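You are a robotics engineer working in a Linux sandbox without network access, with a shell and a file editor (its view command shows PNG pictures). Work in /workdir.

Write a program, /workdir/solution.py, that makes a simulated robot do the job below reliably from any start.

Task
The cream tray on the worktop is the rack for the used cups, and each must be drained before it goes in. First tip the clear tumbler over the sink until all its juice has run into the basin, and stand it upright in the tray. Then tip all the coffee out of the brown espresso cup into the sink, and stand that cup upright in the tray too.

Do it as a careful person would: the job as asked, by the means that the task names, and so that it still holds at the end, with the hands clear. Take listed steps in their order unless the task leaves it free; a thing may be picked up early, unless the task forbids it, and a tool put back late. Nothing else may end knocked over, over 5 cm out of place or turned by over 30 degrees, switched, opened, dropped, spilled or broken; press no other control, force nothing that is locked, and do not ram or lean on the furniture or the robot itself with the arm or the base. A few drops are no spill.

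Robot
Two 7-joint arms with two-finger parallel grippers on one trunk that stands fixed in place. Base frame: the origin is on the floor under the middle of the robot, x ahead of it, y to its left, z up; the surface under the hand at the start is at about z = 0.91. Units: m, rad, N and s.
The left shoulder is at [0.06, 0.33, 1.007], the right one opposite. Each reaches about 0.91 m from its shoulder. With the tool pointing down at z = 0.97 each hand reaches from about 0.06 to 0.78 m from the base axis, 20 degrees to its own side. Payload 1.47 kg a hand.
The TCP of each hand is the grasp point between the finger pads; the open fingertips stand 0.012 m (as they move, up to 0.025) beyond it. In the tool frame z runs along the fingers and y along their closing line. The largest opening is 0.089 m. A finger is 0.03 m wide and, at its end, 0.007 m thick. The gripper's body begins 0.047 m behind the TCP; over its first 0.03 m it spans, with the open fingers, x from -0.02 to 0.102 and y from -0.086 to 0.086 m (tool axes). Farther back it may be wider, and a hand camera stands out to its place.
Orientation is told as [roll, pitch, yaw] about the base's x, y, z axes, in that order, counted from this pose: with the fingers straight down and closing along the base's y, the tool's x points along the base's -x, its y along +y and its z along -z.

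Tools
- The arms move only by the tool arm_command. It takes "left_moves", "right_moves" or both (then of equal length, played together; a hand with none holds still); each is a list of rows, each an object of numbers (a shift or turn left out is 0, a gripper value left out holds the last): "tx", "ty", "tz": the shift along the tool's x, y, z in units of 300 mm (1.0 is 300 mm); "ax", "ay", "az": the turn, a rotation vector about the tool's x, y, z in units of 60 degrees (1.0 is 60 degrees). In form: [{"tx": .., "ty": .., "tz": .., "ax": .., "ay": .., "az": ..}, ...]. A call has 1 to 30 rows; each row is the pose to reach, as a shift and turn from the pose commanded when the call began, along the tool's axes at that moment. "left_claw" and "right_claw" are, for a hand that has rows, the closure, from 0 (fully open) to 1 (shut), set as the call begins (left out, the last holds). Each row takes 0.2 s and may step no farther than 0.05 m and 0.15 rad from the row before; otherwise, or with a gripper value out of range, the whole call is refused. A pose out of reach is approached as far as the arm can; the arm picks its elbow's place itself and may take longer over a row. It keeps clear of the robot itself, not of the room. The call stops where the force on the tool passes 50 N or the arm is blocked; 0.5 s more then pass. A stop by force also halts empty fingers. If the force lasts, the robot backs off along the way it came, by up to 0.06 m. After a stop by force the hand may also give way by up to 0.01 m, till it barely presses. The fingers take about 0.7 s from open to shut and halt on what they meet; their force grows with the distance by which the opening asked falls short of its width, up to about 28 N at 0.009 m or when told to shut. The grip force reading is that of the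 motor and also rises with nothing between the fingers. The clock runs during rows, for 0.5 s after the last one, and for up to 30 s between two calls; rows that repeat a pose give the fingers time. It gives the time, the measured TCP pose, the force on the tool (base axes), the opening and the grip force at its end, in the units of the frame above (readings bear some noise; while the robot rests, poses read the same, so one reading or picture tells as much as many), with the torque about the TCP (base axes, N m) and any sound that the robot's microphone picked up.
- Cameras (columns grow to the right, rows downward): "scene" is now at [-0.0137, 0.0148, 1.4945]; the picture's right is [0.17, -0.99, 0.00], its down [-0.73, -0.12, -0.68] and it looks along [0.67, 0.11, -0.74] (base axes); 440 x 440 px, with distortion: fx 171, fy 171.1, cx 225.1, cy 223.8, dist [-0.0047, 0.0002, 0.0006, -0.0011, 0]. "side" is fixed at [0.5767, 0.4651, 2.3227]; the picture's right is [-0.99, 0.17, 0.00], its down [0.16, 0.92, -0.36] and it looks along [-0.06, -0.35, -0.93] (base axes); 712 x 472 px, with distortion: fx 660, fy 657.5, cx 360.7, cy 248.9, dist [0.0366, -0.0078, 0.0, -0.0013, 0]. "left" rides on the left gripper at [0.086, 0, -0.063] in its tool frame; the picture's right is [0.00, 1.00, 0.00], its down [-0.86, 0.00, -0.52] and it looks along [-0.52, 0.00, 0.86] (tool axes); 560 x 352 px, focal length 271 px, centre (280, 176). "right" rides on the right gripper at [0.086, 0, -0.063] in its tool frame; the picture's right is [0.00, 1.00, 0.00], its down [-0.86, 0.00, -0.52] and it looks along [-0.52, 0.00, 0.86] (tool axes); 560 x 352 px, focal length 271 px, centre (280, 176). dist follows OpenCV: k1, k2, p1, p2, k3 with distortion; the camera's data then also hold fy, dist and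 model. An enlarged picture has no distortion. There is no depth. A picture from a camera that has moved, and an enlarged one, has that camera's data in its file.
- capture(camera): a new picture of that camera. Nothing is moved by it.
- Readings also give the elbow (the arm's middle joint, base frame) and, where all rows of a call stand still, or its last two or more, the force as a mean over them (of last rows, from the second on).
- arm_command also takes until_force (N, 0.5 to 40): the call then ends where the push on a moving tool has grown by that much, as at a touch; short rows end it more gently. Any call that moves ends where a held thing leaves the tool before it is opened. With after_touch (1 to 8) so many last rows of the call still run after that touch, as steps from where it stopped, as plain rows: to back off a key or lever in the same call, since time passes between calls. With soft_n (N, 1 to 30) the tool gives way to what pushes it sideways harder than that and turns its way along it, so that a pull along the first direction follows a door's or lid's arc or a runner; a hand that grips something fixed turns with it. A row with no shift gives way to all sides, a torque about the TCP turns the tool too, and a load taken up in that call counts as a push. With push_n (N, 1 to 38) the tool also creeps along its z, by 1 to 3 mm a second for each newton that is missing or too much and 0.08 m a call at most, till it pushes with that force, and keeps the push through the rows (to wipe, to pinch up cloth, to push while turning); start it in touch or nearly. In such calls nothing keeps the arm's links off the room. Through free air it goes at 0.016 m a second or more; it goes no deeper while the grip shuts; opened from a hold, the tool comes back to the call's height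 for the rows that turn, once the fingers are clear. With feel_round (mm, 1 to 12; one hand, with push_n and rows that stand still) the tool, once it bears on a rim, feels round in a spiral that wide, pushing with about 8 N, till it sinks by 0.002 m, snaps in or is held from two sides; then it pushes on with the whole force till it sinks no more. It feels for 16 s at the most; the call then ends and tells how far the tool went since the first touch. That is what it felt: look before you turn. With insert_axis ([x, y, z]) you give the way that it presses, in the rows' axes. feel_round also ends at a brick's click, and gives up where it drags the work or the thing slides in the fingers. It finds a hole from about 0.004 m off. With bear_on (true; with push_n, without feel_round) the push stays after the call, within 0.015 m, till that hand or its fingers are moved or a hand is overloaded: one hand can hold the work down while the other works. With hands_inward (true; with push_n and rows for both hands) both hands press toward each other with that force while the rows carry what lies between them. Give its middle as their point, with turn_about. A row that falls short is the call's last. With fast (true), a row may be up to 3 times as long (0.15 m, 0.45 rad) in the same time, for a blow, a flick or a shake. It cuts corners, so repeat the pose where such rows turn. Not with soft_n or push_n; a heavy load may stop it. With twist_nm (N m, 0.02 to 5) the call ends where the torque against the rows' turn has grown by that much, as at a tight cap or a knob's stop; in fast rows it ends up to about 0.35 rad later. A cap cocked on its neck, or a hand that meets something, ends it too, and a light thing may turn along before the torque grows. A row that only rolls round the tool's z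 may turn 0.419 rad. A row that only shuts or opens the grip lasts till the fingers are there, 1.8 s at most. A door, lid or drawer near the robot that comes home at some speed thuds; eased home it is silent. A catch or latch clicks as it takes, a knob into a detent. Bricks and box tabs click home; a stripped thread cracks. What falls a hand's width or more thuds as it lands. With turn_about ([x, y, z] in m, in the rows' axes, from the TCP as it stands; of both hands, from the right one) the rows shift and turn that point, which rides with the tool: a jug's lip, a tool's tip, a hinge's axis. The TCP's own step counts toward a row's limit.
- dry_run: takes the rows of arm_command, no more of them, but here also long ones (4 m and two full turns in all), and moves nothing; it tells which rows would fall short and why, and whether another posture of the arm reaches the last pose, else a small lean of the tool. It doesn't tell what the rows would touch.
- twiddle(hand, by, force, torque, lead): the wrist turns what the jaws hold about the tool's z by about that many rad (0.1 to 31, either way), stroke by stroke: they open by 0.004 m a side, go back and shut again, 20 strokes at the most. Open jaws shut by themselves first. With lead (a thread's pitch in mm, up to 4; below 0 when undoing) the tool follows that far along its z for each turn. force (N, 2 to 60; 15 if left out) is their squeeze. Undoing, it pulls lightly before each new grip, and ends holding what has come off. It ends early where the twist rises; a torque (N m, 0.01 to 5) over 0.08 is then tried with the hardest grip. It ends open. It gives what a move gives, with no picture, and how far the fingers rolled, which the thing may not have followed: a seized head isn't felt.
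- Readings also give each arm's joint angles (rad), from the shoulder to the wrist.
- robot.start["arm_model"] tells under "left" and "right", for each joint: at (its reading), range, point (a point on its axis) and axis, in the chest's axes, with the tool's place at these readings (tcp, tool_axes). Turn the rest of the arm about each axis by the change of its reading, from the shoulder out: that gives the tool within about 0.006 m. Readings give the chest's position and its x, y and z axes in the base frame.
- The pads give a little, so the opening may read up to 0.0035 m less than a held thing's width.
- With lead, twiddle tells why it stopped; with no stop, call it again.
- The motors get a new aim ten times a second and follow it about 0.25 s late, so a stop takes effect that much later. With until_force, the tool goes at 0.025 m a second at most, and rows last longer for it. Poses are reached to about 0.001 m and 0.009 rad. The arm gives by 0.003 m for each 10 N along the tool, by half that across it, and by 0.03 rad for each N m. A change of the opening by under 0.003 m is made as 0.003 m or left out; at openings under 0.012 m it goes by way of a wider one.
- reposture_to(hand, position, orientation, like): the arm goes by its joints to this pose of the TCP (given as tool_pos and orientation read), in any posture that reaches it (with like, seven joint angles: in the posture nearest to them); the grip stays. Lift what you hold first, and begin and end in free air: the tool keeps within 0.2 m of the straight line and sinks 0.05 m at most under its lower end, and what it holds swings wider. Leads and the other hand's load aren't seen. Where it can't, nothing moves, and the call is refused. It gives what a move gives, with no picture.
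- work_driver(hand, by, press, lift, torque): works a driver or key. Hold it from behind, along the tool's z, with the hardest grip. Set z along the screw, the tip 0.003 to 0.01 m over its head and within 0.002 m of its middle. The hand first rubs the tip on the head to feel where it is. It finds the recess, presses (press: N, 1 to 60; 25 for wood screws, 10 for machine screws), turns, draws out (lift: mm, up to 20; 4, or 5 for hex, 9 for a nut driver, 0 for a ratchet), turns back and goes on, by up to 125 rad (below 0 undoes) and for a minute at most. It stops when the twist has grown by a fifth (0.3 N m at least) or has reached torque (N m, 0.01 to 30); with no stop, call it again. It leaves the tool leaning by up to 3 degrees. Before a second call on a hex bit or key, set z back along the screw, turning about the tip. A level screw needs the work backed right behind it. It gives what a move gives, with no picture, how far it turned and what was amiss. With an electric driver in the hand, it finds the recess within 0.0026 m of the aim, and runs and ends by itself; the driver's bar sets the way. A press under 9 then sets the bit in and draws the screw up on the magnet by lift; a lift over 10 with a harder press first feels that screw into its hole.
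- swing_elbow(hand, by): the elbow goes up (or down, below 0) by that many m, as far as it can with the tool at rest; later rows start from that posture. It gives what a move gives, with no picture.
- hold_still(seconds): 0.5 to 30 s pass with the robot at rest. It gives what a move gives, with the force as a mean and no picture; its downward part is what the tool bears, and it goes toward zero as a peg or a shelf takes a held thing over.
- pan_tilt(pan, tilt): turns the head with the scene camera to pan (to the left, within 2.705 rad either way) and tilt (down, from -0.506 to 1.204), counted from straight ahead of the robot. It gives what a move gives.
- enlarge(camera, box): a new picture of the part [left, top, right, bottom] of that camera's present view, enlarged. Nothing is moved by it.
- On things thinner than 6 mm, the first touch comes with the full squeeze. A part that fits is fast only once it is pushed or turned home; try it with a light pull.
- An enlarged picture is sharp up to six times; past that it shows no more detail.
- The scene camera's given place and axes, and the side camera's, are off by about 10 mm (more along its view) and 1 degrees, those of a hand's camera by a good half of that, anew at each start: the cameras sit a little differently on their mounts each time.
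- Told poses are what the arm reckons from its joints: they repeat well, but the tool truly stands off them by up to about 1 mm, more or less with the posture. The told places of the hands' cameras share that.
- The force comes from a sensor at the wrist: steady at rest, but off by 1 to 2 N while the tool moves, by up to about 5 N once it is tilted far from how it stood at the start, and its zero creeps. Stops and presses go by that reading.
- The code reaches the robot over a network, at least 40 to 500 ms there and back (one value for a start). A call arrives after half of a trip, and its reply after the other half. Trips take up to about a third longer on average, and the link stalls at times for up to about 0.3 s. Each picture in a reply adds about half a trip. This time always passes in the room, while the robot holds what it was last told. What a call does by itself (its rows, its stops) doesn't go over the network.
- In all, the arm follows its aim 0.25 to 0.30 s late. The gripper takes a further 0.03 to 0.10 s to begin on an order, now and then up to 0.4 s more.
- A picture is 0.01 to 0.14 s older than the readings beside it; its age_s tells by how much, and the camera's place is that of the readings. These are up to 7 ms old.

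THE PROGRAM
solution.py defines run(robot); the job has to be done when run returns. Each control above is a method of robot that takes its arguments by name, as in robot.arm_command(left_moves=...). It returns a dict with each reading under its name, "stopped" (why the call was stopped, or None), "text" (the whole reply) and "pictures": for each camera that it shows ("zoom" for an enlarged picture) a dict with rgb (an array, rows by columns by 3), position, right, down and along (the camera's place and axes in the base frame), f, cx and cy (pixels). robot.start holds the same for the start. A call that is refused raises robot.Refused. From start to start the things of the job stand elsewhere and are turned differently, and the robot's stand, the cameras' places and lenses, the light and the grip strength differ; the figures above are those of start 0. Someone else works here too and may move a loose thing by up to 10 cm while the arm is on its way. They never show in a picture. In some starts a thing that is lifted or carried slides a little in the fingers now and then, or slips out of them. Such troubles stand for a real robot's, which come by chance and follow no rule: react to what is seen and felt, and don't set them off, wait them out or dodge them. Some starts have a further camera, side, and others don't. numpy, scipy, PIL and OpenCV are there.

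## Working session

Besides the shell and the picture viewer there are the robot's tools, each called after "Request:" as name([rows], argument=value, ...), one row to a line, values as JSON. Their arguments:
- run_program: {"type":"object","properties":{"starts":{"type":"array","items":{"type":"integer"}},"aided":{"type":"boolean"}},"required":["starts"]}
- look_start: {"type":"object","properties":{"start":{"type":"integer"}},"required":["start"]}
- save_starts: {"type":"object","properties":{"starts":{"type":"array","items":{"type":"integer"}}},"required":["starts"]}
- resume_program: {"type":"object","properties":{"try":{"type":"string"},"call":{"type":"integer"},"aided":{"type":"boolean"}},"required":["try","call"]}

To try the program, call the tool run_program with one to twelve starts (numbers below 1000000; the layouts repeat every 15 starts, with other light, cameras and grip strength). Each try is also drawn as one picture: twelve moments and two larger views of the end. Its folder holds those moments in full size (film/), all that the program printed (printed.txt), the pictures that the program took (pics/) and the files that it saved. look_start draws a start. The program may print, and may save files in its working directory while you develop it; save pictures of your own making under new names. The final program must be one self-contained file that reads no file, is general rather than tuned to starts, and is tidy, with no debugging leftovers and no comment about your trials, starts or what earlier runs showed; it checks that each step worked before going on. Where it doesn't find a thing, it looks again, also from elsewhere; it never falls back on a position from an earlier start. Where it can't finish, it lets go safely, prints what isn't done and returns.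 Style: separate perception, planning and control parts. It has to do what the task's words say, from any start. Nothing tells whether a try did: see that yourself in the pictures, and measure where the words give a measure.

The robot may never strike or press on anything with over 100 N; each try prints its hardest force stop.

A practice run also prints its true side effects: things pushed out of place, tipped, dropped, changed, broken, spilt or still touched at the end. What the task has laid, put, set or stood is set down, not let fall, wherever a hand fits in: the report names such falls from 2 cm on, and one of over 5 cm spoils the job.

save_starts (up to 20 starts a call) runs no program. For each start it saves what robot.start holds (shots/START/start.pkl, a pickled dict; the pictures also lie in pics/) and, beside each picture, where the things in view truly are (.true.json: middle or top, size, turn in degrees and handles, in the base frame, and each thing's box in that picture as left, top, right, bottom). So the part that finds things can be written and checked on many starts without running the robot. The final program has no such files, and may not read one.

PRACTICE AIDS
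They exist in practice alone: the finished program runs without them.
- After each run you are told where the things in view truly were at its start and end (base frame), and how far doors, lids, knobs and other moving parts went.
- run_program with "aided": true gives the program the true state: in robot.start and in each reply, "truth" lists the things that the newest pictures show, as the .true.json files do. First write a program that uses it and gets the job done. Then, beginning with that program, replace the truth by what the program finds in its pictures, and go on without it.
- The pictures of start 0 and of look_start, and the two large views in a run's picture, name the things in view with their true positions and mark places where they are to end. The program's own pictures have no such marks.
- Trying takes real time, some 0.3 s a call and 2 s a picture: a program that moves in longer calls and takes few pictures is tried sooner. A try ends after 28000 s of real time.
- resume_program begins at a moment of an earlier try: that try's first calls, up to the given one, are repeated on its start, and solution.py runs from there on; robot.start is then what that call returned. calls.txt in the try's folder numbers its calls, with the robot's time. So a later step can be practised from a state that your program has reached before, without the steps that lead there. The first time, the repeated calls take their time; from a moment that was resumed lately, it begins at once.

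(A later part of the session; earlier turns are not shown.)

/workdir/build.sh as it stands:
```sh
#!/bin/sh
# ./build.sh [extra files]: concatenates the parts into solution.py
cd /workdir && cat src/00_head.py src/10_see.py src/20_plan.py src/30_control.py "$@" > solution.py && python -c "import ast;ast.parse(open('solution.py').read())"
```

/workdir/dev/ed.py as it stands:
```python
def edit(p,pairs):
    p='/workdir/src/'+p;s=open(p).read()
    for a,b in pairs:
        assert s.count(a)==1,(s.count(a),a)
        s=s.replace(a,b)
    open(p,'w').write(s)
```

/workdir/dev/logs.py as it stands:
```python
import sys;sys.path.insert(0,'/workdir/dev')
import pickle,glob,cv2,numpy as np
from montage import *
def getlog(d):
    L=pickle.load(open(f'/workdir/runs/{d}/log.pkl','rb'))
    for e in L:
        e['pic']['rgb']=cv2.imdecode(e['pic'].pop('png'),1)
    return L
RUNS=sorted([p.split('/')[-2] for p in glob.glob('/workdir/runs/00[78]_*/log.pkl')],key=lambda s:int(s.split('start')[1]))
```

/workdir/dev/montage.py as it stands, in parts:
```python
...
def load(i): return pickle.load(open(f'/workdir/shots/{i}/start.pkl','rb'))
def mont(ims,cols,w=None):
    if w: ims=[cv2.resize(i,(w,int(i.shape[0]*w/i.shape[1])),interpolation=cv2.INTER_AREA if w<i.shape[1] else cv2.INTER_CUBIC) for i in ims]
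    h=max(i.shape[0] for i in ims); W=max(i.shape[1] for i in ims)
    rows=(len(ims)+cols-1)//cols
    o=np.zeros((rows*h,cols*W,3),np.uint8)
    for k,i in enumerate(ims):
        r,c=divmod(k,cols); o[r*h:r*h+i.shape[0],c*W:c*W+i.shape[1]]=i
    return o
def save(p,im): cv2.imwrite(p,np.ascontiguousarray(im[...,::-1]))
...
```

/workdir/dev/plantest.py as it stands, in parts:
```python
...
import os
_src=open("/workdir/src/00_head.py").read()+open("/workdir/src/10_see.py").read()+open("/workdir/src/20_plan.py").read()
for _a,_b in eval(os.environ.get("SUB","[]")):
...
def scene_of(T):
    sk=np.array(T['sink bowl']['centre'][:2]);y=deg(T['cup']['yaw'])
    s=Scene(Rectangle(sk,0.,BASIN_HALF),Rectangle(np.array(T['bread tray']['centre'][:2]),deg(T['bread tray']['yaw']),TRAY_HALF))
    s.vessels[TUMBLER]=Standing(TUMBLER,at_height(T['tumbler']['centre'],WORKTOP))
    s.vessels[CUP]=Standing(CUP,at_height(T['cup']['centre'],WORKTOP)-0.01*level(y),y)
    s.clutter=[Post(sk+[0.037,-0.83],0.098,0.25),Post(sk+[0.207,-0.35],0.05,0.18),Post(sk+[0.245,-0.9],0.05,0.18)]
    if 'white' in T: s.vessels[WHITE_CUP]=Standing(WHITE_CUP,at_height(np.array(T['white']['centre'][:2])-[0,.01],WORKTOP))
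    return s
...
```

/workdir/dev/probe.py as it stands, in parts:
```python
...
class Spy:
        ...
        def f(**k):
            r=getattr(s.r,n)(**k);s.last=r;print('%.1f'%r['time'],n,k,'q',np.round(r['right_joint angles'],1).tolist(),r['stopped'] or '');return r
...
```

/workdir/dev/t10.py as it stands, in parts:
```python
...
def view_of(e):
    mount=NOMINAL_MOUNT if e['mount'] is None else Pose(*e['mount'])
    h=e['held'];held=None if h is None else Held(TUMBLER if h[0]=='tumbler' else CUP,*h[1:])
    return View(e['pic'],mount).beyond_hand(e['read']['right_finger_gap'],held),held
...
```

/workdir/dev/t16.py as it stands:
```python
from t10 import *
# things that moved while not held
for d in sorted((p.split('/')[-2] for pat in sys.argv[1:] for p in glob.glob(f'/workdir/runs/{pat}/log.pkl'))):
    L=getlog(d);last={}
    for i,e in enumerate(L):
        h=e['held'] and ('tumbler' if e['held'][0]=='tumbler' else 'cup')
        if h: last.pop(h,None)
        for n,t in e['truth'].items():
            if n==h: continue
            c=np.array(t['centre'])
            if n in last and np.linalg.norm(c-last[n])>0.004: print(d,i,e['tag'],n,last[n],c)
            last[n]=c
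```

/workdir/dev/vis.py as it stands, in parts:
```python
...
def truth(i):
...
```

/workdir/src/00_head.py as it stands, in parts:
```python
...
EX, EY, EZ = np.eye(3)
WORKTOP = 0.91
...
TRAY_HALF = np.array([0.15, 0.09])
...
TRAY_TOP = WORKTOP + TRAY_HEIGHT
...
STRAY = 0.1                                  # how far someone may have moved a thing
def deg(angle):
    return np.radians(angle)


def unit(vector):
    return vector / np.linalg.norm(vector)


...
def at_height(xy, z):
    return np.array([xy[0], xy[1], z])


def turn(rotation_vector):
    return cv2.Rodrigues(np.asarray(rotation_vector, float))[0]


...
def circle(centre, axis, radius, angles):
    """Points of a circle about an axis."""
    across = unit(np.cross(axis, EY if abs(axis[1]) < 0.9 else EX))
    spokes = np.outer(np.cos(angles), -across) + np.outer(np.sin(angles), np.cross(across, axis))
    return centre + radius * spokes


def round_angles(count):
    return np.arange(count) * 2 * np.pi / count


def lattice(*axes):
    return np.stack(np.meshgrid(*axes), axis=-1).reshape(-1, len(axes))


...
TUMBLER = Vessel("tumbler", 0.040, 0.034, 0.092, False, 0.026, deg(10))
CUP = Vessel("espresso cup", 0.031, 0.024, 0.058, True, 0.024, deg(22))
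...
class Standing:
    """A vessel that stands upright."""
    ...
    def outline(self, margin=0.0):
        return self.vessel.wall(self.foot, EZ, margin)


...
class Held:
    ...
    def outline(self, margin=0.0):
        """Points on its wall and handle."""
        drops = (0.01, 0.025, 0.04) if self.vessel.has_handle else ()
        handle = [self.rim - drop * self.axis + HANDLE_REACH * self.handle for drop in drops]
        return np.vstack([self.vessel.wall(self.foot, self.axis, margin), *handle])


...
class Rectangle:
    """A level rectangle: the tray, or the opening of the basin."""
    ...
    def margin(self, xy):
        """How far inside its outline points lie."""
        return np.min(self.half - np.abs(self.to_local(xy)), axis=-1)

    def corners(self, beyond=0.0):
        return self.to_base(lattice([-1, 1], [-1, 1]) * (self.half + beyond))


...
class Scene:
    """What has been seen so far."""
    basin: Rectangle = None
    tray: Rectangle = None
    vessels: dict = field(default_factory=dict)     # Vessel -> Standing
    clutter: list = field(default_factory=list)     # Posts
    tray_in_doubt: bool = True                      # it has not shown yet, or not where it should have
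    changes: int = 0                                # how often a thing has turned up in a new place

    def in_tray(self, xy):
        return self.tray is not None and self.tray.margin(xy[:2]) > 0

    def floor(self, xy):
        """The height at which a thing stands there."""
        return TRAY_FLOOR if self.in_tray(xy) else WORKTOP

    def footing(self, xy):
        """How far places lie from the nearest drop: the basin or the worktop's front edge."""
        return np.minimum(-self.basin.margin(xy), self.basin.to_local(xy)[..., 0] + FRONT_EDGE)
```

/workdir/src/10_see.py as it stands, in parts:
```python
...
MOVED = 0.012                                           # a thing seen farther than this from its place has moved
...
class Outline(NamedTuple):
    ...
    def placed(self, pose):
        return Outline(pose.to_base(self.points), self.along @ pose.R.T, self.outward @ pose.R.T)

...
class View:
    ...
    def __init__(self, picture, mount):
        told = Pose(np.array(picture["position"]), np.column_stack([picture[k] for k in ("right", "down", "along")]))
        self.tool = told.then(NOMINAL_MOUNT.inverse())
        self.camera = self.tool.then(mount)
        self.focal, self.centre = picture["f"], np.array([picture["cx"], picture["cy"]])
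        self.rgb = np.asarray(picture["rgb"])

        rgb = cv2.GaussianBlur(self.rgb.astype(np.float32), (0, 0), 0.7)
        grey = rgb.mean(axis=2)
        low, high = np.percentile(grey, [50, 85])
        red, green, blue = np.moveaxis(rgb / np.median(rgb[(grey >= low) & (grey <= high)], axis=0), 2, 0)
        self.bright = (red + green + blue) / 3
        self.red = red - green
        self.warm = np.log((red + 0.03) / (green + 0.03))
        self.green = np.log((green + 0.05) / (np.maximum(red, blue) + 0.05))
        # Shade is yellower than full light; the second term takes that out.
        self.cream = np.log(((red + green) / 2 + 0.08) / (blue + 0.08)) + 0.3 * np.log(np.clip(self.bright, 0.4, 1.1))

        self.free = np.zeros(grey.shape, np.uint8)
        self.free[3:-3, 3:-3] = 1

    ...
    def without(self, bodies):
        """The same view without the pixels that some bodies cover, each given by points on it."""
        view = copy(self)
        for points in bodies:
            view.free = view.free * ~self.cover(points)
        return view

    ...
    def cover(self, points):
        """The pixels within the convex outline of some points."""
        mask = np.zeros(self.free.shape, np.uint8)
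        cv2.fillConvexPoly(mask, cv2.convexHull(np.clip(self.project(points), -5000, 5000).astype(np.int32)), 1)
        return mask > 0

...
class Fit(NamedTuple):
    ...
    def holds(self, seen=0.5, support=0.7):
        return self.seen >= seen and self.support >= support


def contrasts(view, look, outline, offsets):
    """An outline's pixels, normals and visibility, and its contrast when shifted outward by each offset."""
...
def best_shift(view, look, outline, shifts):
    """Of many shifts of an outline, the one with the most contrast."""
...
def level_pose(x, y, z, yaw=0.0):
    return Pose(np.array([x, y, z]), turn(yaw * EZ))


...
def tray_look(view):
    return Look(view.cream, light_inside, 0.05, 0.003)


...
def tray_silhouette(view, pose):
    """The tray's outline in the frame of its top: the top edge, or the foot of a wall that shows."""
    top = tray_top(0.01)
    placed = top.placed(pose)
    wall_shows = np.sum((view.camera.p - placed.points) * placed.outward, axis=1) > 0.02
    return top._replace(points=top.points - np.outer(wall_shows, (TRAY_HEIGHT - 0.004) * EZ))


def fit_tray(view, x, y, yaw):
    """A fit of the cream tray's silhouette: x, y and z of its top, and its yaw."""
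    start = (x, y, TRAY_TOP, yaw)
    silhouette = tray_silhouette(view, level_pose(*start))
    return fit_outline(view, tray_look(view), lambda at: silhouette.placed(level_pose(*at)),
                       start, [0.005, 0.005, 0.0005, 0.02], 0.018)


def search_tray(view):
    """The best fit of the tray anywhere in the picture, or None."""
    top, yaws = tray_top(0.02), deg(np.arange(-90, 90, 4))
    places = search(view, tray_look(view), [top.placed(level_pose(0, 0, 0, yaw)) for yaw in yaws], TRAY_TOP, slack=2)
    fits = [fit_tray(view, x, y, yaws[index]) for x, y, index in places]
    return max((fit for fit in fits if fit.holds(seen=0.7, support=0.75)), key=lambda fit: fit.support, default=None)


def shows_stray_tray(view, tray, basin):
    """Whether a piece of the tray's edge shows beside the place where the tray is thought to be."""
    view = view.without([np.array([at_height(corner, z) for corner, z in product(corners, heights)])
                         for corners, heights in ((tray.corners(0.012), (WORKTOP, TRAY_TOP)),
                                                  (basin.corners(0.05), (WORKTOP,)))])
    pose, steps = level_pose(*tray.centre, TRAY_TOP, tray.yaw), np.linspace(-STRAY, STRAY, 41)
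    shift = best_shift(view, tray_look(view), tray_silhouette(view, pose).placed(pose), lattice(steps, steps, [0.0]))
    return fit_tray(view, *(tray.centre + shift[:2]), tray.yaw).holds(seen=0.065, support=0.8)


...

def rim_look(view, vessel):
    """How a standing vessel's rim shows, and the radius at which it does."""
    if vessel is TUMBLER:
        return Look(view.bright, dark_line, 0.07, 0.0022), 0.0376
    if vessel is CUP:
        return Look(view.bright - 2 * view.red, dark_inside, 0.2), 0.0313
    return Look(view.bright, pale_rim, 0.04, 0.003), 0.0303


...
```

```bash
cd /workdir/dev && python t16.py "019*"; awk '/FAKE tray/{f=1} f' ../runs/019_start47/log.txt | grep -v "held \[" | sed -e 's/ q \[.*\]//' -e 's/stand_in_tray\/stand_in_tray/S/' -e 's/ F \[.*//' | cut -c1-110 | grep -B3 -A1 -E "DOUBT|FAKE" | head -70
```

```text
019_start42 23 stand_in_tray/stand_in_tray/carry bread tray [ 0.768 -0.263  0.93 ] [ 0.769 -0.27   0.93 ]
019_start47 66 stand_in_tray/stand_in_tray/carry tumbler [ 0.641 -0.048  0.962] [ 0.641 -0.083  0.96 ]
019_start47 66 stand_in_tray/stand_in_tray/carry bread tray [ 0.625 -0.103  0.932] [ 0.628 -0.14   0.93 ]
FAKE tray [-0.057  0.046  0.   ]
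85.0 S/carry [0.5896, 0.0564, 1.0255]
     #20 CHANGE DOUBT [ 0.569 -0.056  1.458] []
Trying again: the tray is not where it was.
90.9 free_hand [0.3498, 0.0766, 0.985]
93.3 free_hand/lower [0.3497, 0.0765, 0.972]
     #21  DOUBT [ 0.569 -0.056  1.458] []
95.5 free_hand/release/grip [0.3496, 0.0765, 0.9722]
97.4 free_hand/release [0.3285, 0.0654, 1.0436]
     #22 CHANGE DOUBT [ 0.569 -0.056  1.458] [('esp', [0.385, -0.055]), ('tum', [0.358, 0.082])]
100.8 regroup [0.3318, -0.2201, 1.2599]
101.7 survey [0.3295, -0.2199, 1.2597]
     #23 CHANGE DOUBT [ 0.569 -0.056  1.458] [('esp', [0.383, -0.059]), ('whi', [0.356, -0.419]), ('tum', [0.3
104.2 survey [0.4998, -0.2195, 1.2103]
--
     #34   [ 0.623 -0.105  1.265] [('esp', [0.383, -0.059]), ('whi', [0.356, -0.419])]
144.2 survey [0.4999, -0.2205, 1.2107]
     #35   [ 0.623 -0.106  1.262] [('tum', [0.637, -0.054])]
FAKE espresso cup [-0.02  -0.056  0.   ]
147.2 take/take/approach [0.3401, -0.1325, 1.0137]
--
163.4 drain/carry [0.5163, 0.0412, 0.9686]
     #41   [ 0.623 -0.106  1.262] []
166.1 drain/carry [0.5601, 0.0968, 1.0003]
     #42 CHANGE DOUBT [ 0.623 -0.106  1.262] []
Trying again: the tray is not where it was.
171.3 free_hand [0.4198, 0.116, 0.96]
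173.7 free_hand/lower [0.4201, 0.1167, 0.9465]
     #43  DOUBT [ 0.623 -0.106  1.262] []
176.0 free_hand/release/grip [0.4201, 0.1167, 0.9466]
177.9 free_hand/release [0.3975, 0.1081, 1.0177]
     #44  DOUBT [ 0.623 -0.106  1.262] [('esp', [0.424, 0.118])]
181.6 regroup [0.3307, -0.2209, 1.2598]
--
205.5 drain/carry [0.5612, 0.0944, 0.9984]
     #52   [ 0.623 -0.106  1.262] []
207.9 drain/carry [0.5877, 0.1448, 0.9783]
     #53 CHANGE DOUBT [ 0.623 -0.106  1.262] []
Trying again: the tray is not where it was.
212.7 free_hand [0.4073, 0.1451, 0.9582]
215.4 free_hand/lower [0.4077, 0.1451, 0.944]
     #54  DOUBT [ 0.623 -0.106  1.262] []
217.7 free_hand/release/grip [0.4078, 0.1451, 0.944]
219.5 free_hand/release [0.3845, 0.1379, 1.0153]
     #55  DOUBT [ 0.623 -0.106  1.262] [('esp', [0.413, 0.146])]
223.2 regroup [0.3303, -0.2201, 1.2587]
--
267.9 drain/tip [0.5882, 0.1454, 0.9777]
     #65   [ 0.623 -0.106  1.263] []
     LIQ espresso cup 0.297
FAKE tray [-0.001 -0.092  0.   ]
271.2 S/carry [0.5896, 0.0628, 0.9593]
     #66 CHANGE DOUBT [ 0.622 -0.198  1.416] []
Trying again: the tray is not where it was.
276.8 free_hand [0.4103, 0.0836, 0.9577]
279.4 free_hand/lower [0.4101, 0.0828, 0.9425]
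     #67  DOUBT [ 0.622 -0.198  1.416] []
281.7 free_hand/release/grip [0.4101, 0.0828, 0.9425]
283.5 free_hand/release [0.3869, 0.0747, 1.0139]
     #68 CHANGE DOUBT [ 0.622 -0.198  1.416] [('esp', [0.415, 0.085])]
287.2 regroup [0.3298, -0.2199, 1.2587]
288.6 reposture_to {'hand': 'right', 'position': [0.33, -0.22, 1.26], 'orientation': [0.0, 0.6108652381980155,
289.5 survey [0.3301, -0.2199, 1.26]
     #69 CHANGE DOUBT [ 0.622 -0.198  1.416] [('esp', [0.413, 0.083]), ('whi', [0.356, -0.42])]
292.0 survey [0.4998, -0.2202, 1.2098]
```

```bash
cd /workdir && ./build.sh && cd dev && cat > t21.py <<'EOF'
from t10 import *
d=sys.argv[1];L=getlog(d);ims=[];basin=scene_of(truth(int(d.split('start')[1])%15)).basin
for i in eval(sys.argv[2]):
    T=[e['truth']['bread tray'] for e in L[:i+1] if 'bread tray' in e['truth']][-1];tr=Rectangle(np.array(T['centre'][:2]),deg(T['yaw']),TRAY_HALF)
    if len(sys.argv)>3: a=eval(sys.argv[3]);tr=Rectangle(np.array(a[:2]),a[2],TRAY_HALF)
    v,_=view_of(L[i]);f=fit_tray(v,*tr.centre,tr.yaw);im=v.rgb.copy()
    def draw(v,f,cols):
        P=level_pose(*f.params);px_,_,seen,st=contrasts(v,tray_look(v),tray_silhouette(v,P).placed(P),np.array([-1.,0,1]))
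        for p,s,g in zip(px_,seen,st.max(1)):
            if s: cv2.circle(im,tuple(p.astype(int)),3,cols[int(g>0.05)],1)
    draw(v,f,[(255,0,0),(0,255,0)])
    w=v.without([np.array([at_height(c,z) for c,z in product(cs,hs)]) for cs,hs in((tr.corners(0.012),(WORKTOP,TRAY_TOP)),(basin.corners(0.05),(WORKTOP,)))])
    pose,steps=level_pose(*tr.centre,TRAY_TOP,tr.yaw),np.linspace(-STRAY,STRAY,41)
    s=best_shift(w,tray_look(w),tray_silhouette(w,pose).placed(pose),lattice(steps,steps,[0.0]));a=fit_tray(w,*(tr.centre+s[:2]),tr.yaw)
    draw(w,a,[(255,0,255),(0,255,255)])
    ims.append(lab(im,'%d seen %.2f sup %.2f | %.2f %.2f'%(i,f.seen,f.support,a.seen,a.support)))
save('/workdir/view/sheet.png',mont(ims,3))
EOF
python t21.py 019_start47 "[42,52,53]" "[0.623,-0.106,1.262]"
```

```text
(no output)
```

View /workdir/view/sheet.png

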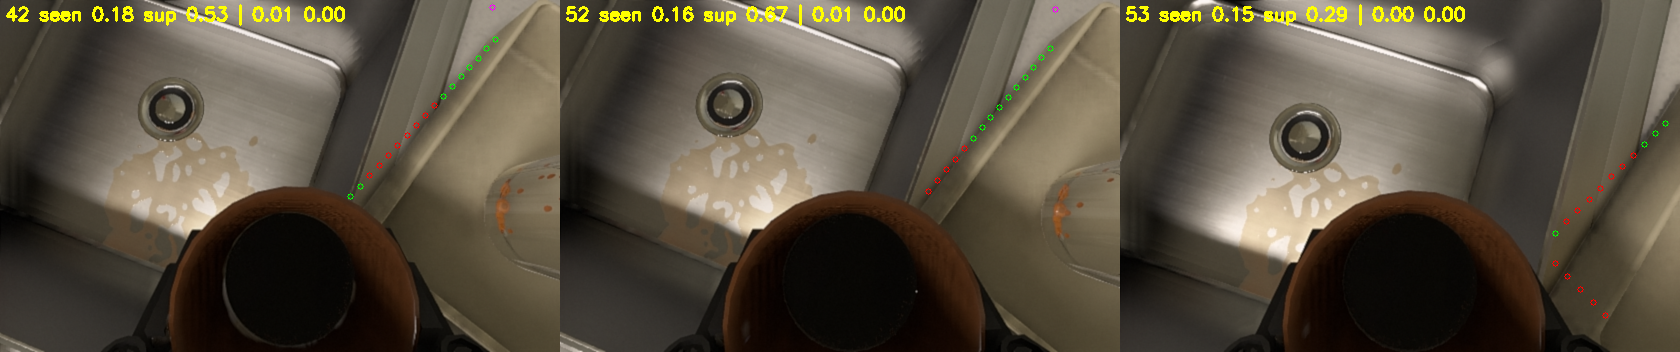

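```bash
cd /workdir/dev && cat > /tmp/e3.py <<'EOF'
import sys;sys.path.insert(0,'/workdir/dev')
from ed import edit
s=open('/workdir/src/10_see.py').read()
a=s.index('def shows_stray_tray');b=s.index('def rim_look')
edit('10_see.py',[(s[a:b],'''def prism(corners, *heights):
    return np.array([at_height(corner, z) for corner, z in product(corners, heights)])


def shows_stray_tray(view, tray):
    """Whether a piece of the tray's edge shows beside the place where the tray is thought to be."""
    view = view.without([prism(tray.corners(0.012), WORKTOP, TRAY_TOP)])
    pose, steps = level_pose(*tray.centre, TRAY_TOP, tray.yaw), np.linspace(-STRAY, STRAY, 41)
    shift = best_shift(view, tray_look(view), tray_silhouette(view, pose).placed(pose), lattice(steps, steps, [0.0]))
    return fit_tray(view, *(tray.centre + shift[:2]), tray.yaw).holds(seen=0.065, support=0.8)


def update_tray(view, scene):
    """Follows the tray from where it was, and searches for it if it is not there."""
    old, fit = scene.tray, None
    if old is not None:
        beside_sink = view.without([prism(scene.basin.corners(0.045), WORKTOP)])    # its steel mirrors the tray
        fit = fit_tray(beside_sink, *old.centre, old.yaw)
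        agrees = fit.support >= 0.7 if fit.seen >= 0.15 else not shows_stray_tray(beside_sink, old)
        if agrees and fit.seen < 0.35:      # too little shows to learn from
            return
    if fit is None or not fit.holds(seen=0.55 if scene.tray_in_doubt else 0.35, support=0.75):
        fit = search_tray(view)
    if fit is not None:
        scene.tray = Rectangle(fit.params[:2], fit.params[3], TRAY_HALF)
        moved = old is None or np.abs(old.margin(scene.tray.corners())).max() > MOVED
        scene.changes += moved
        scene.false_alarms += scene.tray_in_doubt and not moved
        scene.tray_in_doubt = False
    elif scene.false_alarms < 2:
        scene.changes += 1
        scene.tray_in_doubt = True


''')])
edit('00_head.py',[('''    changes: int = 0 ''','''    false_alarms: int = 0                           # how often it was in doubt, but still in its place
    changes: int = 0 ''')])
EOF
python /tmp/e3.py; cd .. && ./build.sh && cd dev && cat > t22.py <<'EOF'
from t10 import *
# with the true tray as belief: the weakest agreements
R=[]
for d in sorted((p.split('/')[-2] for pat in sys.argv[1:] for p in glob.glob(f'/workdir/runs/{pat}/log.pkl'))):
    L=getlog(d);basin=scene_of(truth(int(d.split('start')[1])%15)).basin;sc=Scene(basin=basin)
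    for i,e in enumerate(L):
        if e['cam']!='right': continue
        v,h=view_of(e)
        if sc.tray is not None:
            b=v.without([prism(basin.corners(0.045),WORKTOP)]);f=fit_tray(b,*sc.tray.centre,sc.tray.yaw)
            if f.seen>=.15 and f.support<0.82: R.append((d[2:],i,round(float(f.seen),2),round(float(f.support),2)))
        update_tray(v,sc)
        if sc.tray_in_doubt and sc.tray is not None: R.append((d,i,'DOUBT'))
print(R)
EOF
(python t22.py "010*" "011*" "016*" "019*"  > /tmp/a.txt &  python t22.py "017*" "009*" "018_start4[035]" > /tmp/b.txt; wait); cat /tmp/a.txt /tmp/b.txt
```

```text
[('9_start47', 69, 0.47, 0.6), ('019_start47', 69, 'DOUBT'), ('9_start47', 70, 0.74, 0.72), ('9_start49', 47, 0.38, 0.77)]
[('7_start28', 35, 0.26, 0.67), ('017_start28', 35, 'DOUBT'), ('017_start28', 36, 'DOUBT'), ('017_start28', 37, 'DOUBT'), ('017_start28', 38, 'DOUBT'), ('017_start28', 39, 'DOUBT'), ('017_start28', 40, 'DOUBT'), ('017_start37', 20, 'DOUBT'), ('017_start37', 21, 'DOUBT'), ('017_start37', 22, 'DOUBT'), ('017_start37', 23, 'DOUBT'), ('7_start37', 24, 0.27, 0.68), ('017_start37', 24, 'DOUBT'), ('017_start37', 25, 'DOUBT'), ('7_start37', 26, 0.22, 0.0), ('017_start37', 26, 'DOUBT'), ('017_start37', 27, 'DOUBT'), ('7_start37', 28, 0.46, 0.43), ('017_start37', 28, 'DOUBT'), ('017_start37', 29, 'DOUBT'), ('7_start37', 30, 0.74, 0.62), ('7_start37', 42, 0.29, 0.56), ('017_start37', 42, 'DOUBT'), ('017_start37', 43, 'DOUBT'), ('017_start37', 44, 'DOUBT'), ('017_start37', 45, 'DOUBT'), ('017_start37', 46, 'DOUBT'), ('017_start37', 47, 'DOUBT'), ('8_start43', 51, 0.32, 0.76), ('8_start43', 52, 0.36, 0.39), ('018_start43', 52, 'DOUBT'), ('018_start43', 53, 'DOUBT'), ('8_start43', 54, 0.48, 0.61), ('018_start43', 54, 'DOUBT'), ('8_start43', 55, 0.29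, 0.07), ('018_start43', 55, 'DOUBT'), ('8_start43', 56, 0.72, 0.68)]
```

```bash
cd /workdir/dev && cat > t21.py <<'EOF'
from t10 import *
ims=[]
for d,idx in eval(sys.argv[1]):
  L=getlog(d);basin=scene_of(truth(int(d.split('start')[1])%15)).basin;sc=Scene(basin=basin)
  for i in range(max(idx)+1):
    if L[i]['cam']!='right': continue
    v,_=view_of(L[i]);tr=sc.tray
    if i in idx:
        T=[e['truth']['bread tray'] for e in L[:i+1] if 'bread tray' in e['truth']][-1]
        b=v.without([prism(basin.corners(0.045),WORKTOP)]);f=fit_tray(b,*tr.centre,tr.yaw);im=v.rgb.copy()
        def draw(v,f,cols):
            P=level_pose(*f.params);px_,_,seen,st=contrasts(v,tray_look(v),tray_silhouette(v,P).placed(P),np.array([-1.,0,1]))
            for p,s,g in zip(px_,seen,st.max(1)):
                if s: cv2.circle(im,tuple(p.astype(int)),3,cols[int(g>0.05)],1)
        draw(b,f,[(255,0,0),(0,255,0)])
        w=b.without([prism(tr.corners(0.012),WORKTOP,TRAY_TOP)])
        pose,steps=level_pose(*tr.centre,TRAY_TOP,tr.yaw),np.linspace(-STRAY,STRAY,41)
        s=best_shift(w,tray_look(w),tray_silhouette(w,pose).placed(pose),lattice(steps,steps,[0.0]));a=fit_tray(w,*(tr.centre+s[:2]),tr.yaw)
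        draw(w,a,[(255,0,255),(0,255,255)])
        ims.append(lab(im,'%d seen %.2f sup %.2f | %.2f %.2f err %s'%(i,f.seen,f.support,a.seen,a.support,np.round((tr.centre-T['centre'][:2])*1e3))))
    update_tray(v,sc)
save('/workdir/view/sheet.png',mont(ims,3))
EOF
python t21.py "[('017_start28',[35]),('017_start37',[19,20,42]),('018_start43',[51,52])]"
```

```text
(no output)
```

View /workdir/view/sheet.png

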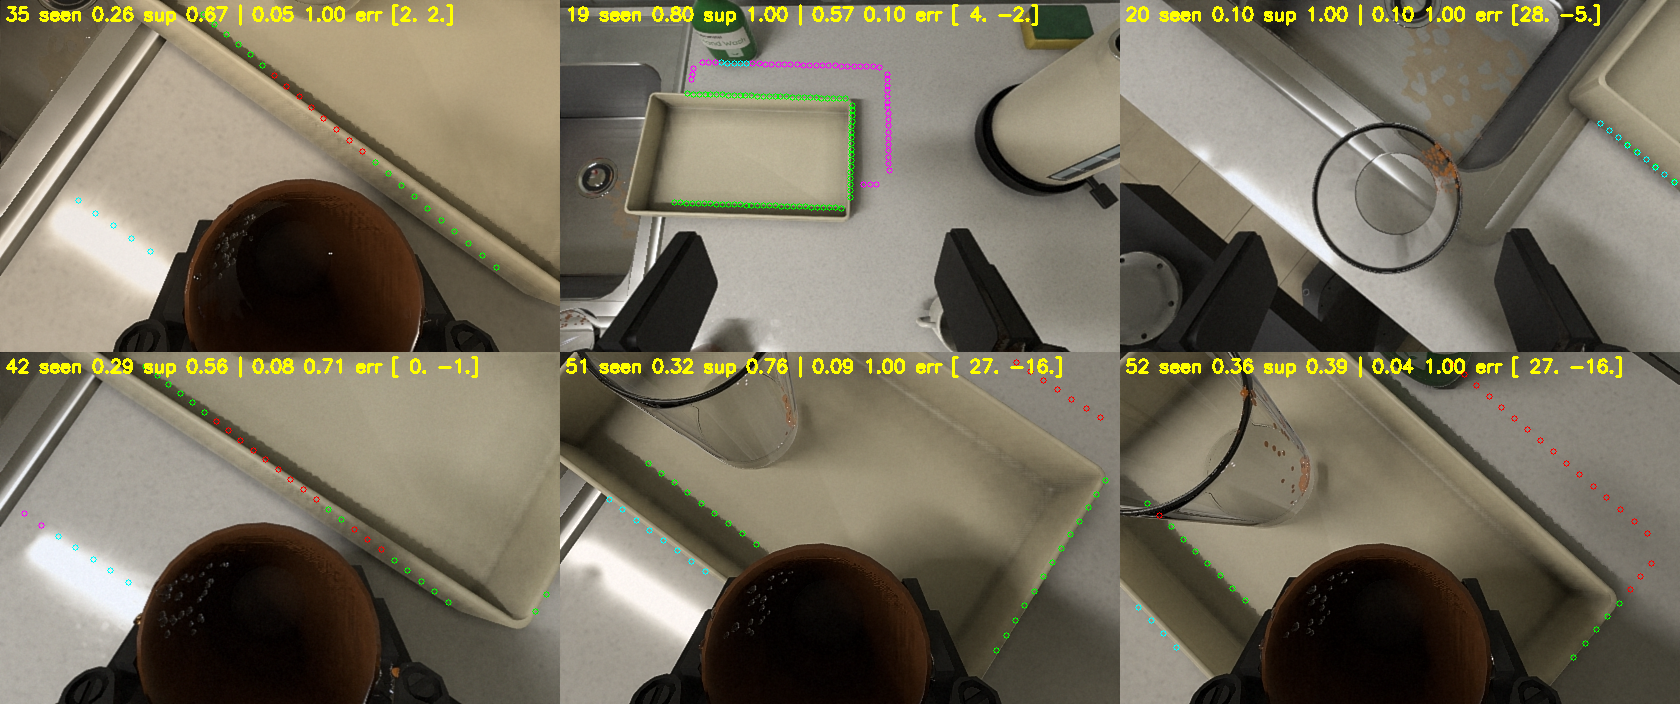

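```bash
cd /workdir/dev && cat > t23.py <<'EOF'
from t10 import *
# colour samples: tray vs worktop, normalised as View does
rng=np.random.default_rng(0);X=[];V=[]
for d in sorted((p.split('/')[-2] for pat in sys.argv[1:] for p in glob.glob(f'/workdir/runs/{pat}/log.pkl'))):
    L=getlog(d);sc=scene_of(truth(int(d.split('start')[1])%15));T=None;seen={}
    for i,e in enumerate(L):
        seen.update(e['truth'])
        if e['cam']!='right' or 'bread tray' not in e['truth']: continue
        T=e['truth']['bread tray'];tr=Rectangle(np.array(T['centre'][:2]),deg(T['yaw']),TRAY_HALF)
        v,held=view_of(e)
        if fit_tray(v,*tr.centre,tr.yaw).seen>0.1: V.append((d,i))
        bodies=[np.vstack([circle(at_height(p.centre,z),EZ,p.radius,round_angles(12)) for z in (WORKTOP,p.top)]) for p in sc.clutter]
        bodies+=[Standing(ve,np.array(seen[n]['centre'])-ve.height/2*EZ).outline(0.01) for n,ve in(('cup',CUP),('tumbler',TUMBLER),('white',CUP)) if n in seen and not(held and held.vessel is ve and n!='white')]
        v=v.without(bodies)
        inside=v.cover(prism(tr.corners(-0.005),WORKTOP+.005,TRAY_TOP))&(v.free>0)
        outside=v.cover(prism(tr.corners(0.04),WORKTOP))&~v.cover(prism(tr.corners(0.008),WORKTOP,TRAY_TOP))&~v.cover(prism(sc.basin.corners(0.05),WORKTOP))&(v.free>0)
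        if inside.sum()<3000 or outside.sum()<1500: continue
        rgb=cv2.GaussianBlur(v.rgb.astype(np.float32),(0,0),0.7);g=rgb.mean(2);lo,hi=np.percentile(g,[50,85]);rgb/=np.median(rgb[(g>=lo)&(g<=hi)],axis=0)
        X.append((rgb[inside][rng.integers(0,inside.sum(),300)],rgb[outside][rng.integers(0,outside.sum(),300)]))
pickle.dump((np.array(X),V),open('/tmp/col.pkl','wb'));print(len(X),len(V))
EOF
python t23.py "010*" "011*" "016*" "017*" "019*"; python - <<'EOF'
import pickle,numpy as np
X,V=pickle.load(open('/tmp/col.pkl','rb'))
ref=np.percentile(X[:,1],60,axis=1)[:,None,None]
Y=X/ref
b=Y.mean(-1);y=np.log(((Y[...,0]+Y[...,1])/2+.08)/(Y[...,2]+.08));rg=np.log((Y[...,0]+.08)/(Y[...,1]+.08))
for lo,hi in zip([.1,.3,.4,.5,.6,.7,.8,.9,1.0,1.1,1.25],[.3,.4,.5,.6,.7,.8,.9,1.0,1.1,1.25,3]):
    s='%.2f-%.2f '%(lo,hi)
    for k in(0,1):
        m=(b[:,k]>lo)&(b[:,k]<=hi)
        s+=' | %5d y %s rg %s'%(m.sum(),np.round(np.percentile(y[:,k][m],[5,25,50,75,95]),2),np.round(np.percentile(rg[:,k][m],[5,50,95]),2)) if m.sum()>20 else ' | -'
    print(s)
EOF
```

```text
1119 1190
0.10-0.30  |  6038 y [0.21 0.23 0.25 0.27 0.31] rg [0.03 0.06 0.09] |   237 y [0.07 0.1  0.13 0.17 0.22] rg [-0.02  0.02  0.07]
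0.30-0.40  | 17306 y [0.18 0.21 0.23 0.25 0.27] rg [0.03 0.05 0.07] |   916 y [0.05 0.08 0.11 0.12 0.19] rg [-0.01  0.02  0.06]
0.40-0.50  | 26244 y [0.16 0.2  0.22 0.24 0.26] rg [0.03 0.05 0.07] |  8345 y [0.05 0.08 0.1  0.11 0.13] rg [-0.    0.02  0.03]
0.50-0.60  | 27863 y [0.14 0.17 0.19 0.22 0.25] rg [0.03 0.04 0.07] | 14401 y [0.03 0.06 0.08 0.1  0.11] rg [-0.    0.01  0.03]
0.60-0.70  | 27476 y [0.12 0.14 0.16 0.17 0.21] rg [0.03 0.04 0.06] | 14431 y [0.02 0.03 0.05 0.07 0.09] rg [-0.    0.01  0.03]
0.70-0.80  | 48949 y [0.12 0.13 0.14 0.16 0.17] rg [0.02 0.04 0.05] | 19771 y [0.   0.02 0.03 0.04 0.06] rg [-0.01  0.01  0.02]
0.80-0.90  | 84905 y [0.11 0.12 0.13 0.14 0.16] rg [0.02 0.03 0.04] | 35737 y [-0.01  0.01  0.01  0.02  0.04] rg [-0.01  0.    0.01]
0.90-1.00  | 71966 y [0.1  0.11 0.12 0.13 0.14] rg [0.02 0.03 0.04] | 107444 y [-0.01 -0.    0.    0.01  0.02] rg [-0.01  0.    0.01]
1.00-1.10  | 15195 y [0.09 0.1  0.11 0.12 0.14] rg [0.01 0.02 0.04] | 118846 y [-0.01 -0.01 -0.    0.    0.01] rg [-0.01 -0.    0.01]
1.10-1.25  |  4475 y [0.06 0.09 0.1  0.11 0.14] rg [0.01 0.02 0.05] |  9657 y [-0.04 -0.02 -0.01 -0.01  0.01] rg [-0.01 -0.    0.01]
1.25-3.00  |  5281 y [-0.02  0.01  0.05  0.1   0.14] rg [-0.01  0.01  0.06] |  5909 y [-0.12 -0.06 -0.04 -0.03 -0.01] rg [-0.05 -0.01  0.02]
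```

```bash
cd /workdir/dev && cat > t24.py <<'EOF'
from t10 import *
X,V=pickle.load(open('/tmp/col.pkl','rb'));part=int(sys.argv[1]);K=eval(sys.argv[2]);res={k:[] for k in K};sr={k:[] for k in K}
ds=sorted({d for d,_ in V})[part::2]
for d in ds:
    L=getlog(d);basin=scene_of(truth(int(d.split('start')[1])%15)).basin
    for dd,i in V:
        if dd!=d: continue
        e=L[i];T=e['truth']['bread tray'];tr=Rectangle(np.array(T['centre'][:2]),deg(T['yaw']),TRAY_HALF);v,_=view_of(e)
        base=v.cream-0.3*np.log(np.clip(v.bright,0.4,1.1));p=np.random.default_rng(i).normal(0,[.003,.003,.01])
        for k in K:
            v.cream=base+k[0]*np.log(np.clip(v.bright,k[1],1.1))
            b=v.without([prism(basin.corners(0.045),WORKTOP)]) if k[2] else v
            f=fit_tray(b,*(tr.centre+p[:2]),tr.yaw+p[2]);er=np.abs(tr.margin(Rectangle(f.params[:2],f.params[3],TRAY_HALF).corners())).max()
            res[k].append((f.seen,f.support,er,d,i))
            if e['tag'].endswith('survey') and f.seen>0.6 and i%2:
                s=search_tray(v);sr[k].append(9 if s is None else np.abs(tr.margin(Rectangle(s.params[:2],s.params[3],TRAY_HALF).corners())).max())
pickle.dump((res,sr),open(f'/tmp/r{part}.pkl','wb'))
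EOF
cat > t25.py <<'EOF'
import pickle,numpy as np
A=[pickle.load(open(f'/tmp/r{p}.pkl','rb')) for p in(0,1)]
for k in A[0][0]:
    r=A[0][0][k]+A[1][0][k];R=np.array([x[:3] for x in r]);S=np.array(A[0][1][k]+A[1][1][k]);m=R[:,0]>=.15;u=R[:,0]>=.35
    print(k,'n',m.sum(),'sup<.7',(R[m,1]<.7).sum(),'<.8',(R[m,1]<.8).sum(),'<.9',(R[m,1]<.9).sum(),'err',np.round(np.percentile(R[u,2],[50,95,99,100])*1e3,1),'search',len(S),'none',(S>1).sum(),np.round(np.percentile(S[S<1],[50,95,100])*1e3,1),[(x[3][2:],x[4],round(x[1],2)) for x in r if x[0]>=.15 and x[1]<.75][:6])
EOF
K="[(0.3,0.4,0),(0.3,0.4,1),(0.2,0.3,1),(0.16,0.3,0),(0.16,0.3,1),(0.12,0.3,1)]"; (python t24.py 0 "$K" & python t24.py 1 "$K"; wait); python t25.py
```

```text
(0.3, 0.4, 0) n 1069 sup<.7 7 <.8 12 <.9 29 err [ 2.6  6.1 11.  24.4] search 71 none 10 [2.5 6.6 7.3] [('9_start47', 42, np.float64(0.42)), ('9_start47', 52, np.float64(0.73)), ('9_start47', 53, np.float64(0.29)), ('9_start47', 63, np.float64(0.47)), ('9_start47', 64, np.float64(0.29)), ('9_start47', 65, np.float64(0.27))]
(0.3, 0.4, 1) n 1011 sup<.7 2 <.8 5 <.9 13 err [ 2.7  6.7 21.7 39.5] search 67 none 6 [2.5 6.6 7.3] [('9_start47', 69, np.float64(0.58)), ('7_start33', 26, np.float64(0.71)), ('9_start49', 47, np.float64(0.65))]
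(0.2, 0.3, 1) n 1014 sup<.7 0 <.8 0 <.9 7 err [ 2.5  5.1  7.6 13.7] search 67 none 6 [2.3 6.4 7.4] []
(0.16, 0.3, 0) n 1073 sup<.7 7 <.8 9 <.9 19 err [ 2.4  5.   8.6 13.9] search 71 none 10 [2.3 5.8 8. ] [('7_start32', 31, np.float64(0.47)), ('7_start32', 32, np.float64(0.41)), ('9_start47', 52, np.float64(0.44)), ('9_start47', 53, np.float64(0.29)), ('9_start47', 63, np.float64(0.47)), ('9_start47', 64, np.float64(0.29))]
(0.16, 0.3, 1) n 1013 sup<.7 0 <.8 0 <.9 5 err [ 2.5  5.   8.2 13.9] search 67 none 6 [2.3 5.8 8. ] []
(0.12, 0.3, 1) n 1013 sup<.7 0 <.8 1 <.9 6 err [ 2.4  5.6  8.5 14.4] search 67 none 6 [2.5 6.  8.3] []
```

```bash
cd /workdir/dev && python - <<'EOF'
from ed import edit
edit('10_see.py',[('''        # Shade is yellower than full light; the second term takes that out.
        self.cream = np.log(((red + green) / 2 + 0.08) / (blue + 0.08)) + 0.3 * np.log(np.clip(self.bright, 0.4, 1.1))
''','''        # Shade is yellower than full light, and gleams are bluer; the second term takes that out.
        self.cream = np.log(((red + green) / 2 + 0.08) / (blue + 0.08)) + 0.18 * np.log(np.clip(self.bright, 0.3, 2.0))
''')])
EOF
cd .. && ./build.sh && cd dev && cat > t20.py <<'EOF'
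from t10 import *
def alt(v,tray):
    v=v.without([prism(tray.corners(0.012),WORKTOP,TRAY_TOP)])
    pose,steps=level_pose(*tray.centre,TRAY_TOP,tray.yaw),np.linspace(-STRAY,STRAY,41)
    shift=best_shift(v,tray_look(v),tray_silhouette(v,pose).placed(pose),lattice(steps,steps,[0.0]))
    return fit_tray(v,*(tray.centre+shift[:2]),tray.yaw)
rng=np.random.default_rng(0);N=[];P=[];S=[]
for d in sorted((p.split('/')[-2] for pat in sys.argv[1:] for p in glob.glob(f'/workdir/runs/{pat}/log.pkl'))):
    sc=scene_of(truth(int(d.split('start')[1])%15));L=getlog(d);T=[e['truth']['bread tray'] for e in L if 'bread tray' in e['truth']][0]
    for i,e in enumerate(L):
        if e['cam']!='right': continue
        T=e['truth'].get('bread tray',T);tr=Rectangle(np.array(T['centre'][:2]),deg(T['yaw']),TRAY_HALF)
        p=rng.normal(0,[.003,.003,.01]);tb=Rectangle(tr.centre+p[:2],tr.yaw+p[2],TRAY_HALF)
        v,held=view_of(e);v=v.without([prism(sc.basin.corners(0.045),WORKTOP)]);f=fit_tray(v,*tb.centre,tb.yaw)
        if f.seen<0.15: a=alt(v,tb);N.append((a.seen,a.support,f.seen,d,i))
        else: S.append((f.support,np.abs(tr.margin(Rectangle(f.params[:2],f.params[3],TRAY_HALF).corners())).max()*(f.seen>.35)))
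        if held is not None and f.seen>0.05:
            s=rng.uniform(.04,.1)*unit(tr.centre-v.tool.p[:2])@turn(rng.uniform(-.7,.7)*EZ)[:2,:2];t2=replace(tr,centre=tr.centre+s,yaw=tr.yaw+rng.uniform(-.15,.15))
            g=fit_tray(v,*t2.centre,t2.yaw)
            P.append((g.support<0.7 if g.seen>=.15 else alt(v,t2).holds(.065,.8),-tr.margin(v.tool.p[:2])))
S=np.array(S);print(len(S),np.round(np.sort(S[:,0])[:6],2),np.round(np.sort(S[:,1])[-4:]*1e3,1),len(N))
for n in sorted([n for n in N if n[1]>0.7],reverse=True)[:5]: print(np.round(n[:3],3),n[3:])
P=np.array(P);print([np.round(P[(P[:,1]>lo)&(P[:,1]<=hi),0].mean(),2) for lo,hi in((-1,.04),(.04,.08),(.08,.12),(.12,1))])
EOF
(python t20.py "010*" "011*" "016*" "018_start4[035]" > /tmp/a.txt &  python t20.py "017*" "019*" > /tmp/b.txt; wait); cat /tmp/a.txt /tmp/b.txt
```

```text
564 [0.81 0.85 0.85 0.89 0.92 0.94] [ 8.4  8.7  9.9 13.9] 316
[np.float64(0.68), np.float64(0.88), np.float64(0.93), np.float64(0.87)]
563 [0.85 0.87 0.9  0.94 0.95 0.95] [ 7.2  7.5  8.8 12.9] 427
[0.196 0.722 0.087] ('019_start39', 8)
[0.109 0.8   0.098] ('019_start39', 47)
[0.054 0.8   0.13 ] ('019_start39', 23)
[0.043 0.75  0.098] ('017_start27', 37)
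[np.float64(0.68), np.float64(0.86), np.float64(0.88), np.float64(0.89)]
```

```bash
cd /workdir/dev && python t21.py "[('019_start39',[8,23,47])]"
```

```text
(no output)
```

View /workdir/view/sheet.png

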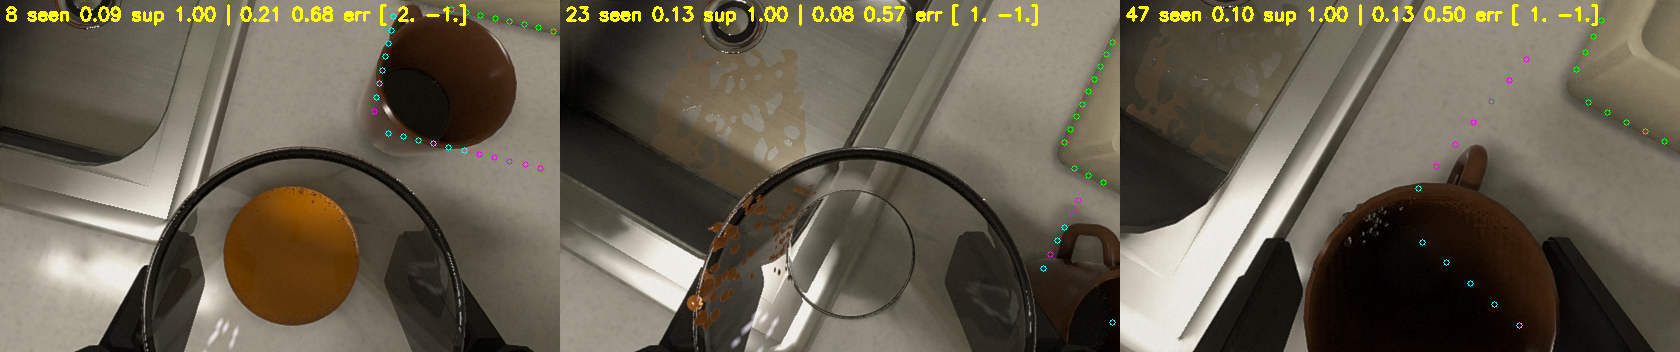

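```bash
cd /workdir/dev && python - <<'EOF'
from ed import edit
edit('10_see.py',[('''np.log(np.clip(self.bright, 0.3, 2.0))
''','''np.log(np.clip(self.bright, 0.3, 2.0))
        self.cream[self.warm > 0.16] = 0.0      # brown or orange
'''),('holds(seen=0.065, support=0.8)','holds(seen=0.065, support=0.85)')])
EOF
sed -i 's/holds(.065,.8)/holds(.065,.85)/' t20.py; cd .. && ./build.sh && cd dev && (python t20.py "010*" "011*" "016*" "018_start4[035]" > /tmp/a.txt &  python t20.py "017*" "019*" > /tmp/b.txt; wait); cat /tmp/a.txt /tmp/b.txt
```

```text
565 [0.81 0.85 0.85 0.88 0.89 0.92] [ 8.4  8.7  9.9 13.9] 315
[np.float64(0.67), np.float64(0.87), np.float64(0.93), np.float64(0.88)]
563 [0.85 0.87 0.9  0.94 0.95 0.95] [ 7.2  7.5  8.8 12.9] 427
[0.043 0.75  0.098] ('017_start27', 37)
[np.float64(0.67), np.float64(0.86), np.float64(0.83), np.float64(0.87)]
```

```bash
cd /workdir && ./build.sh dev/probe.py
```

```text
(no output)
```

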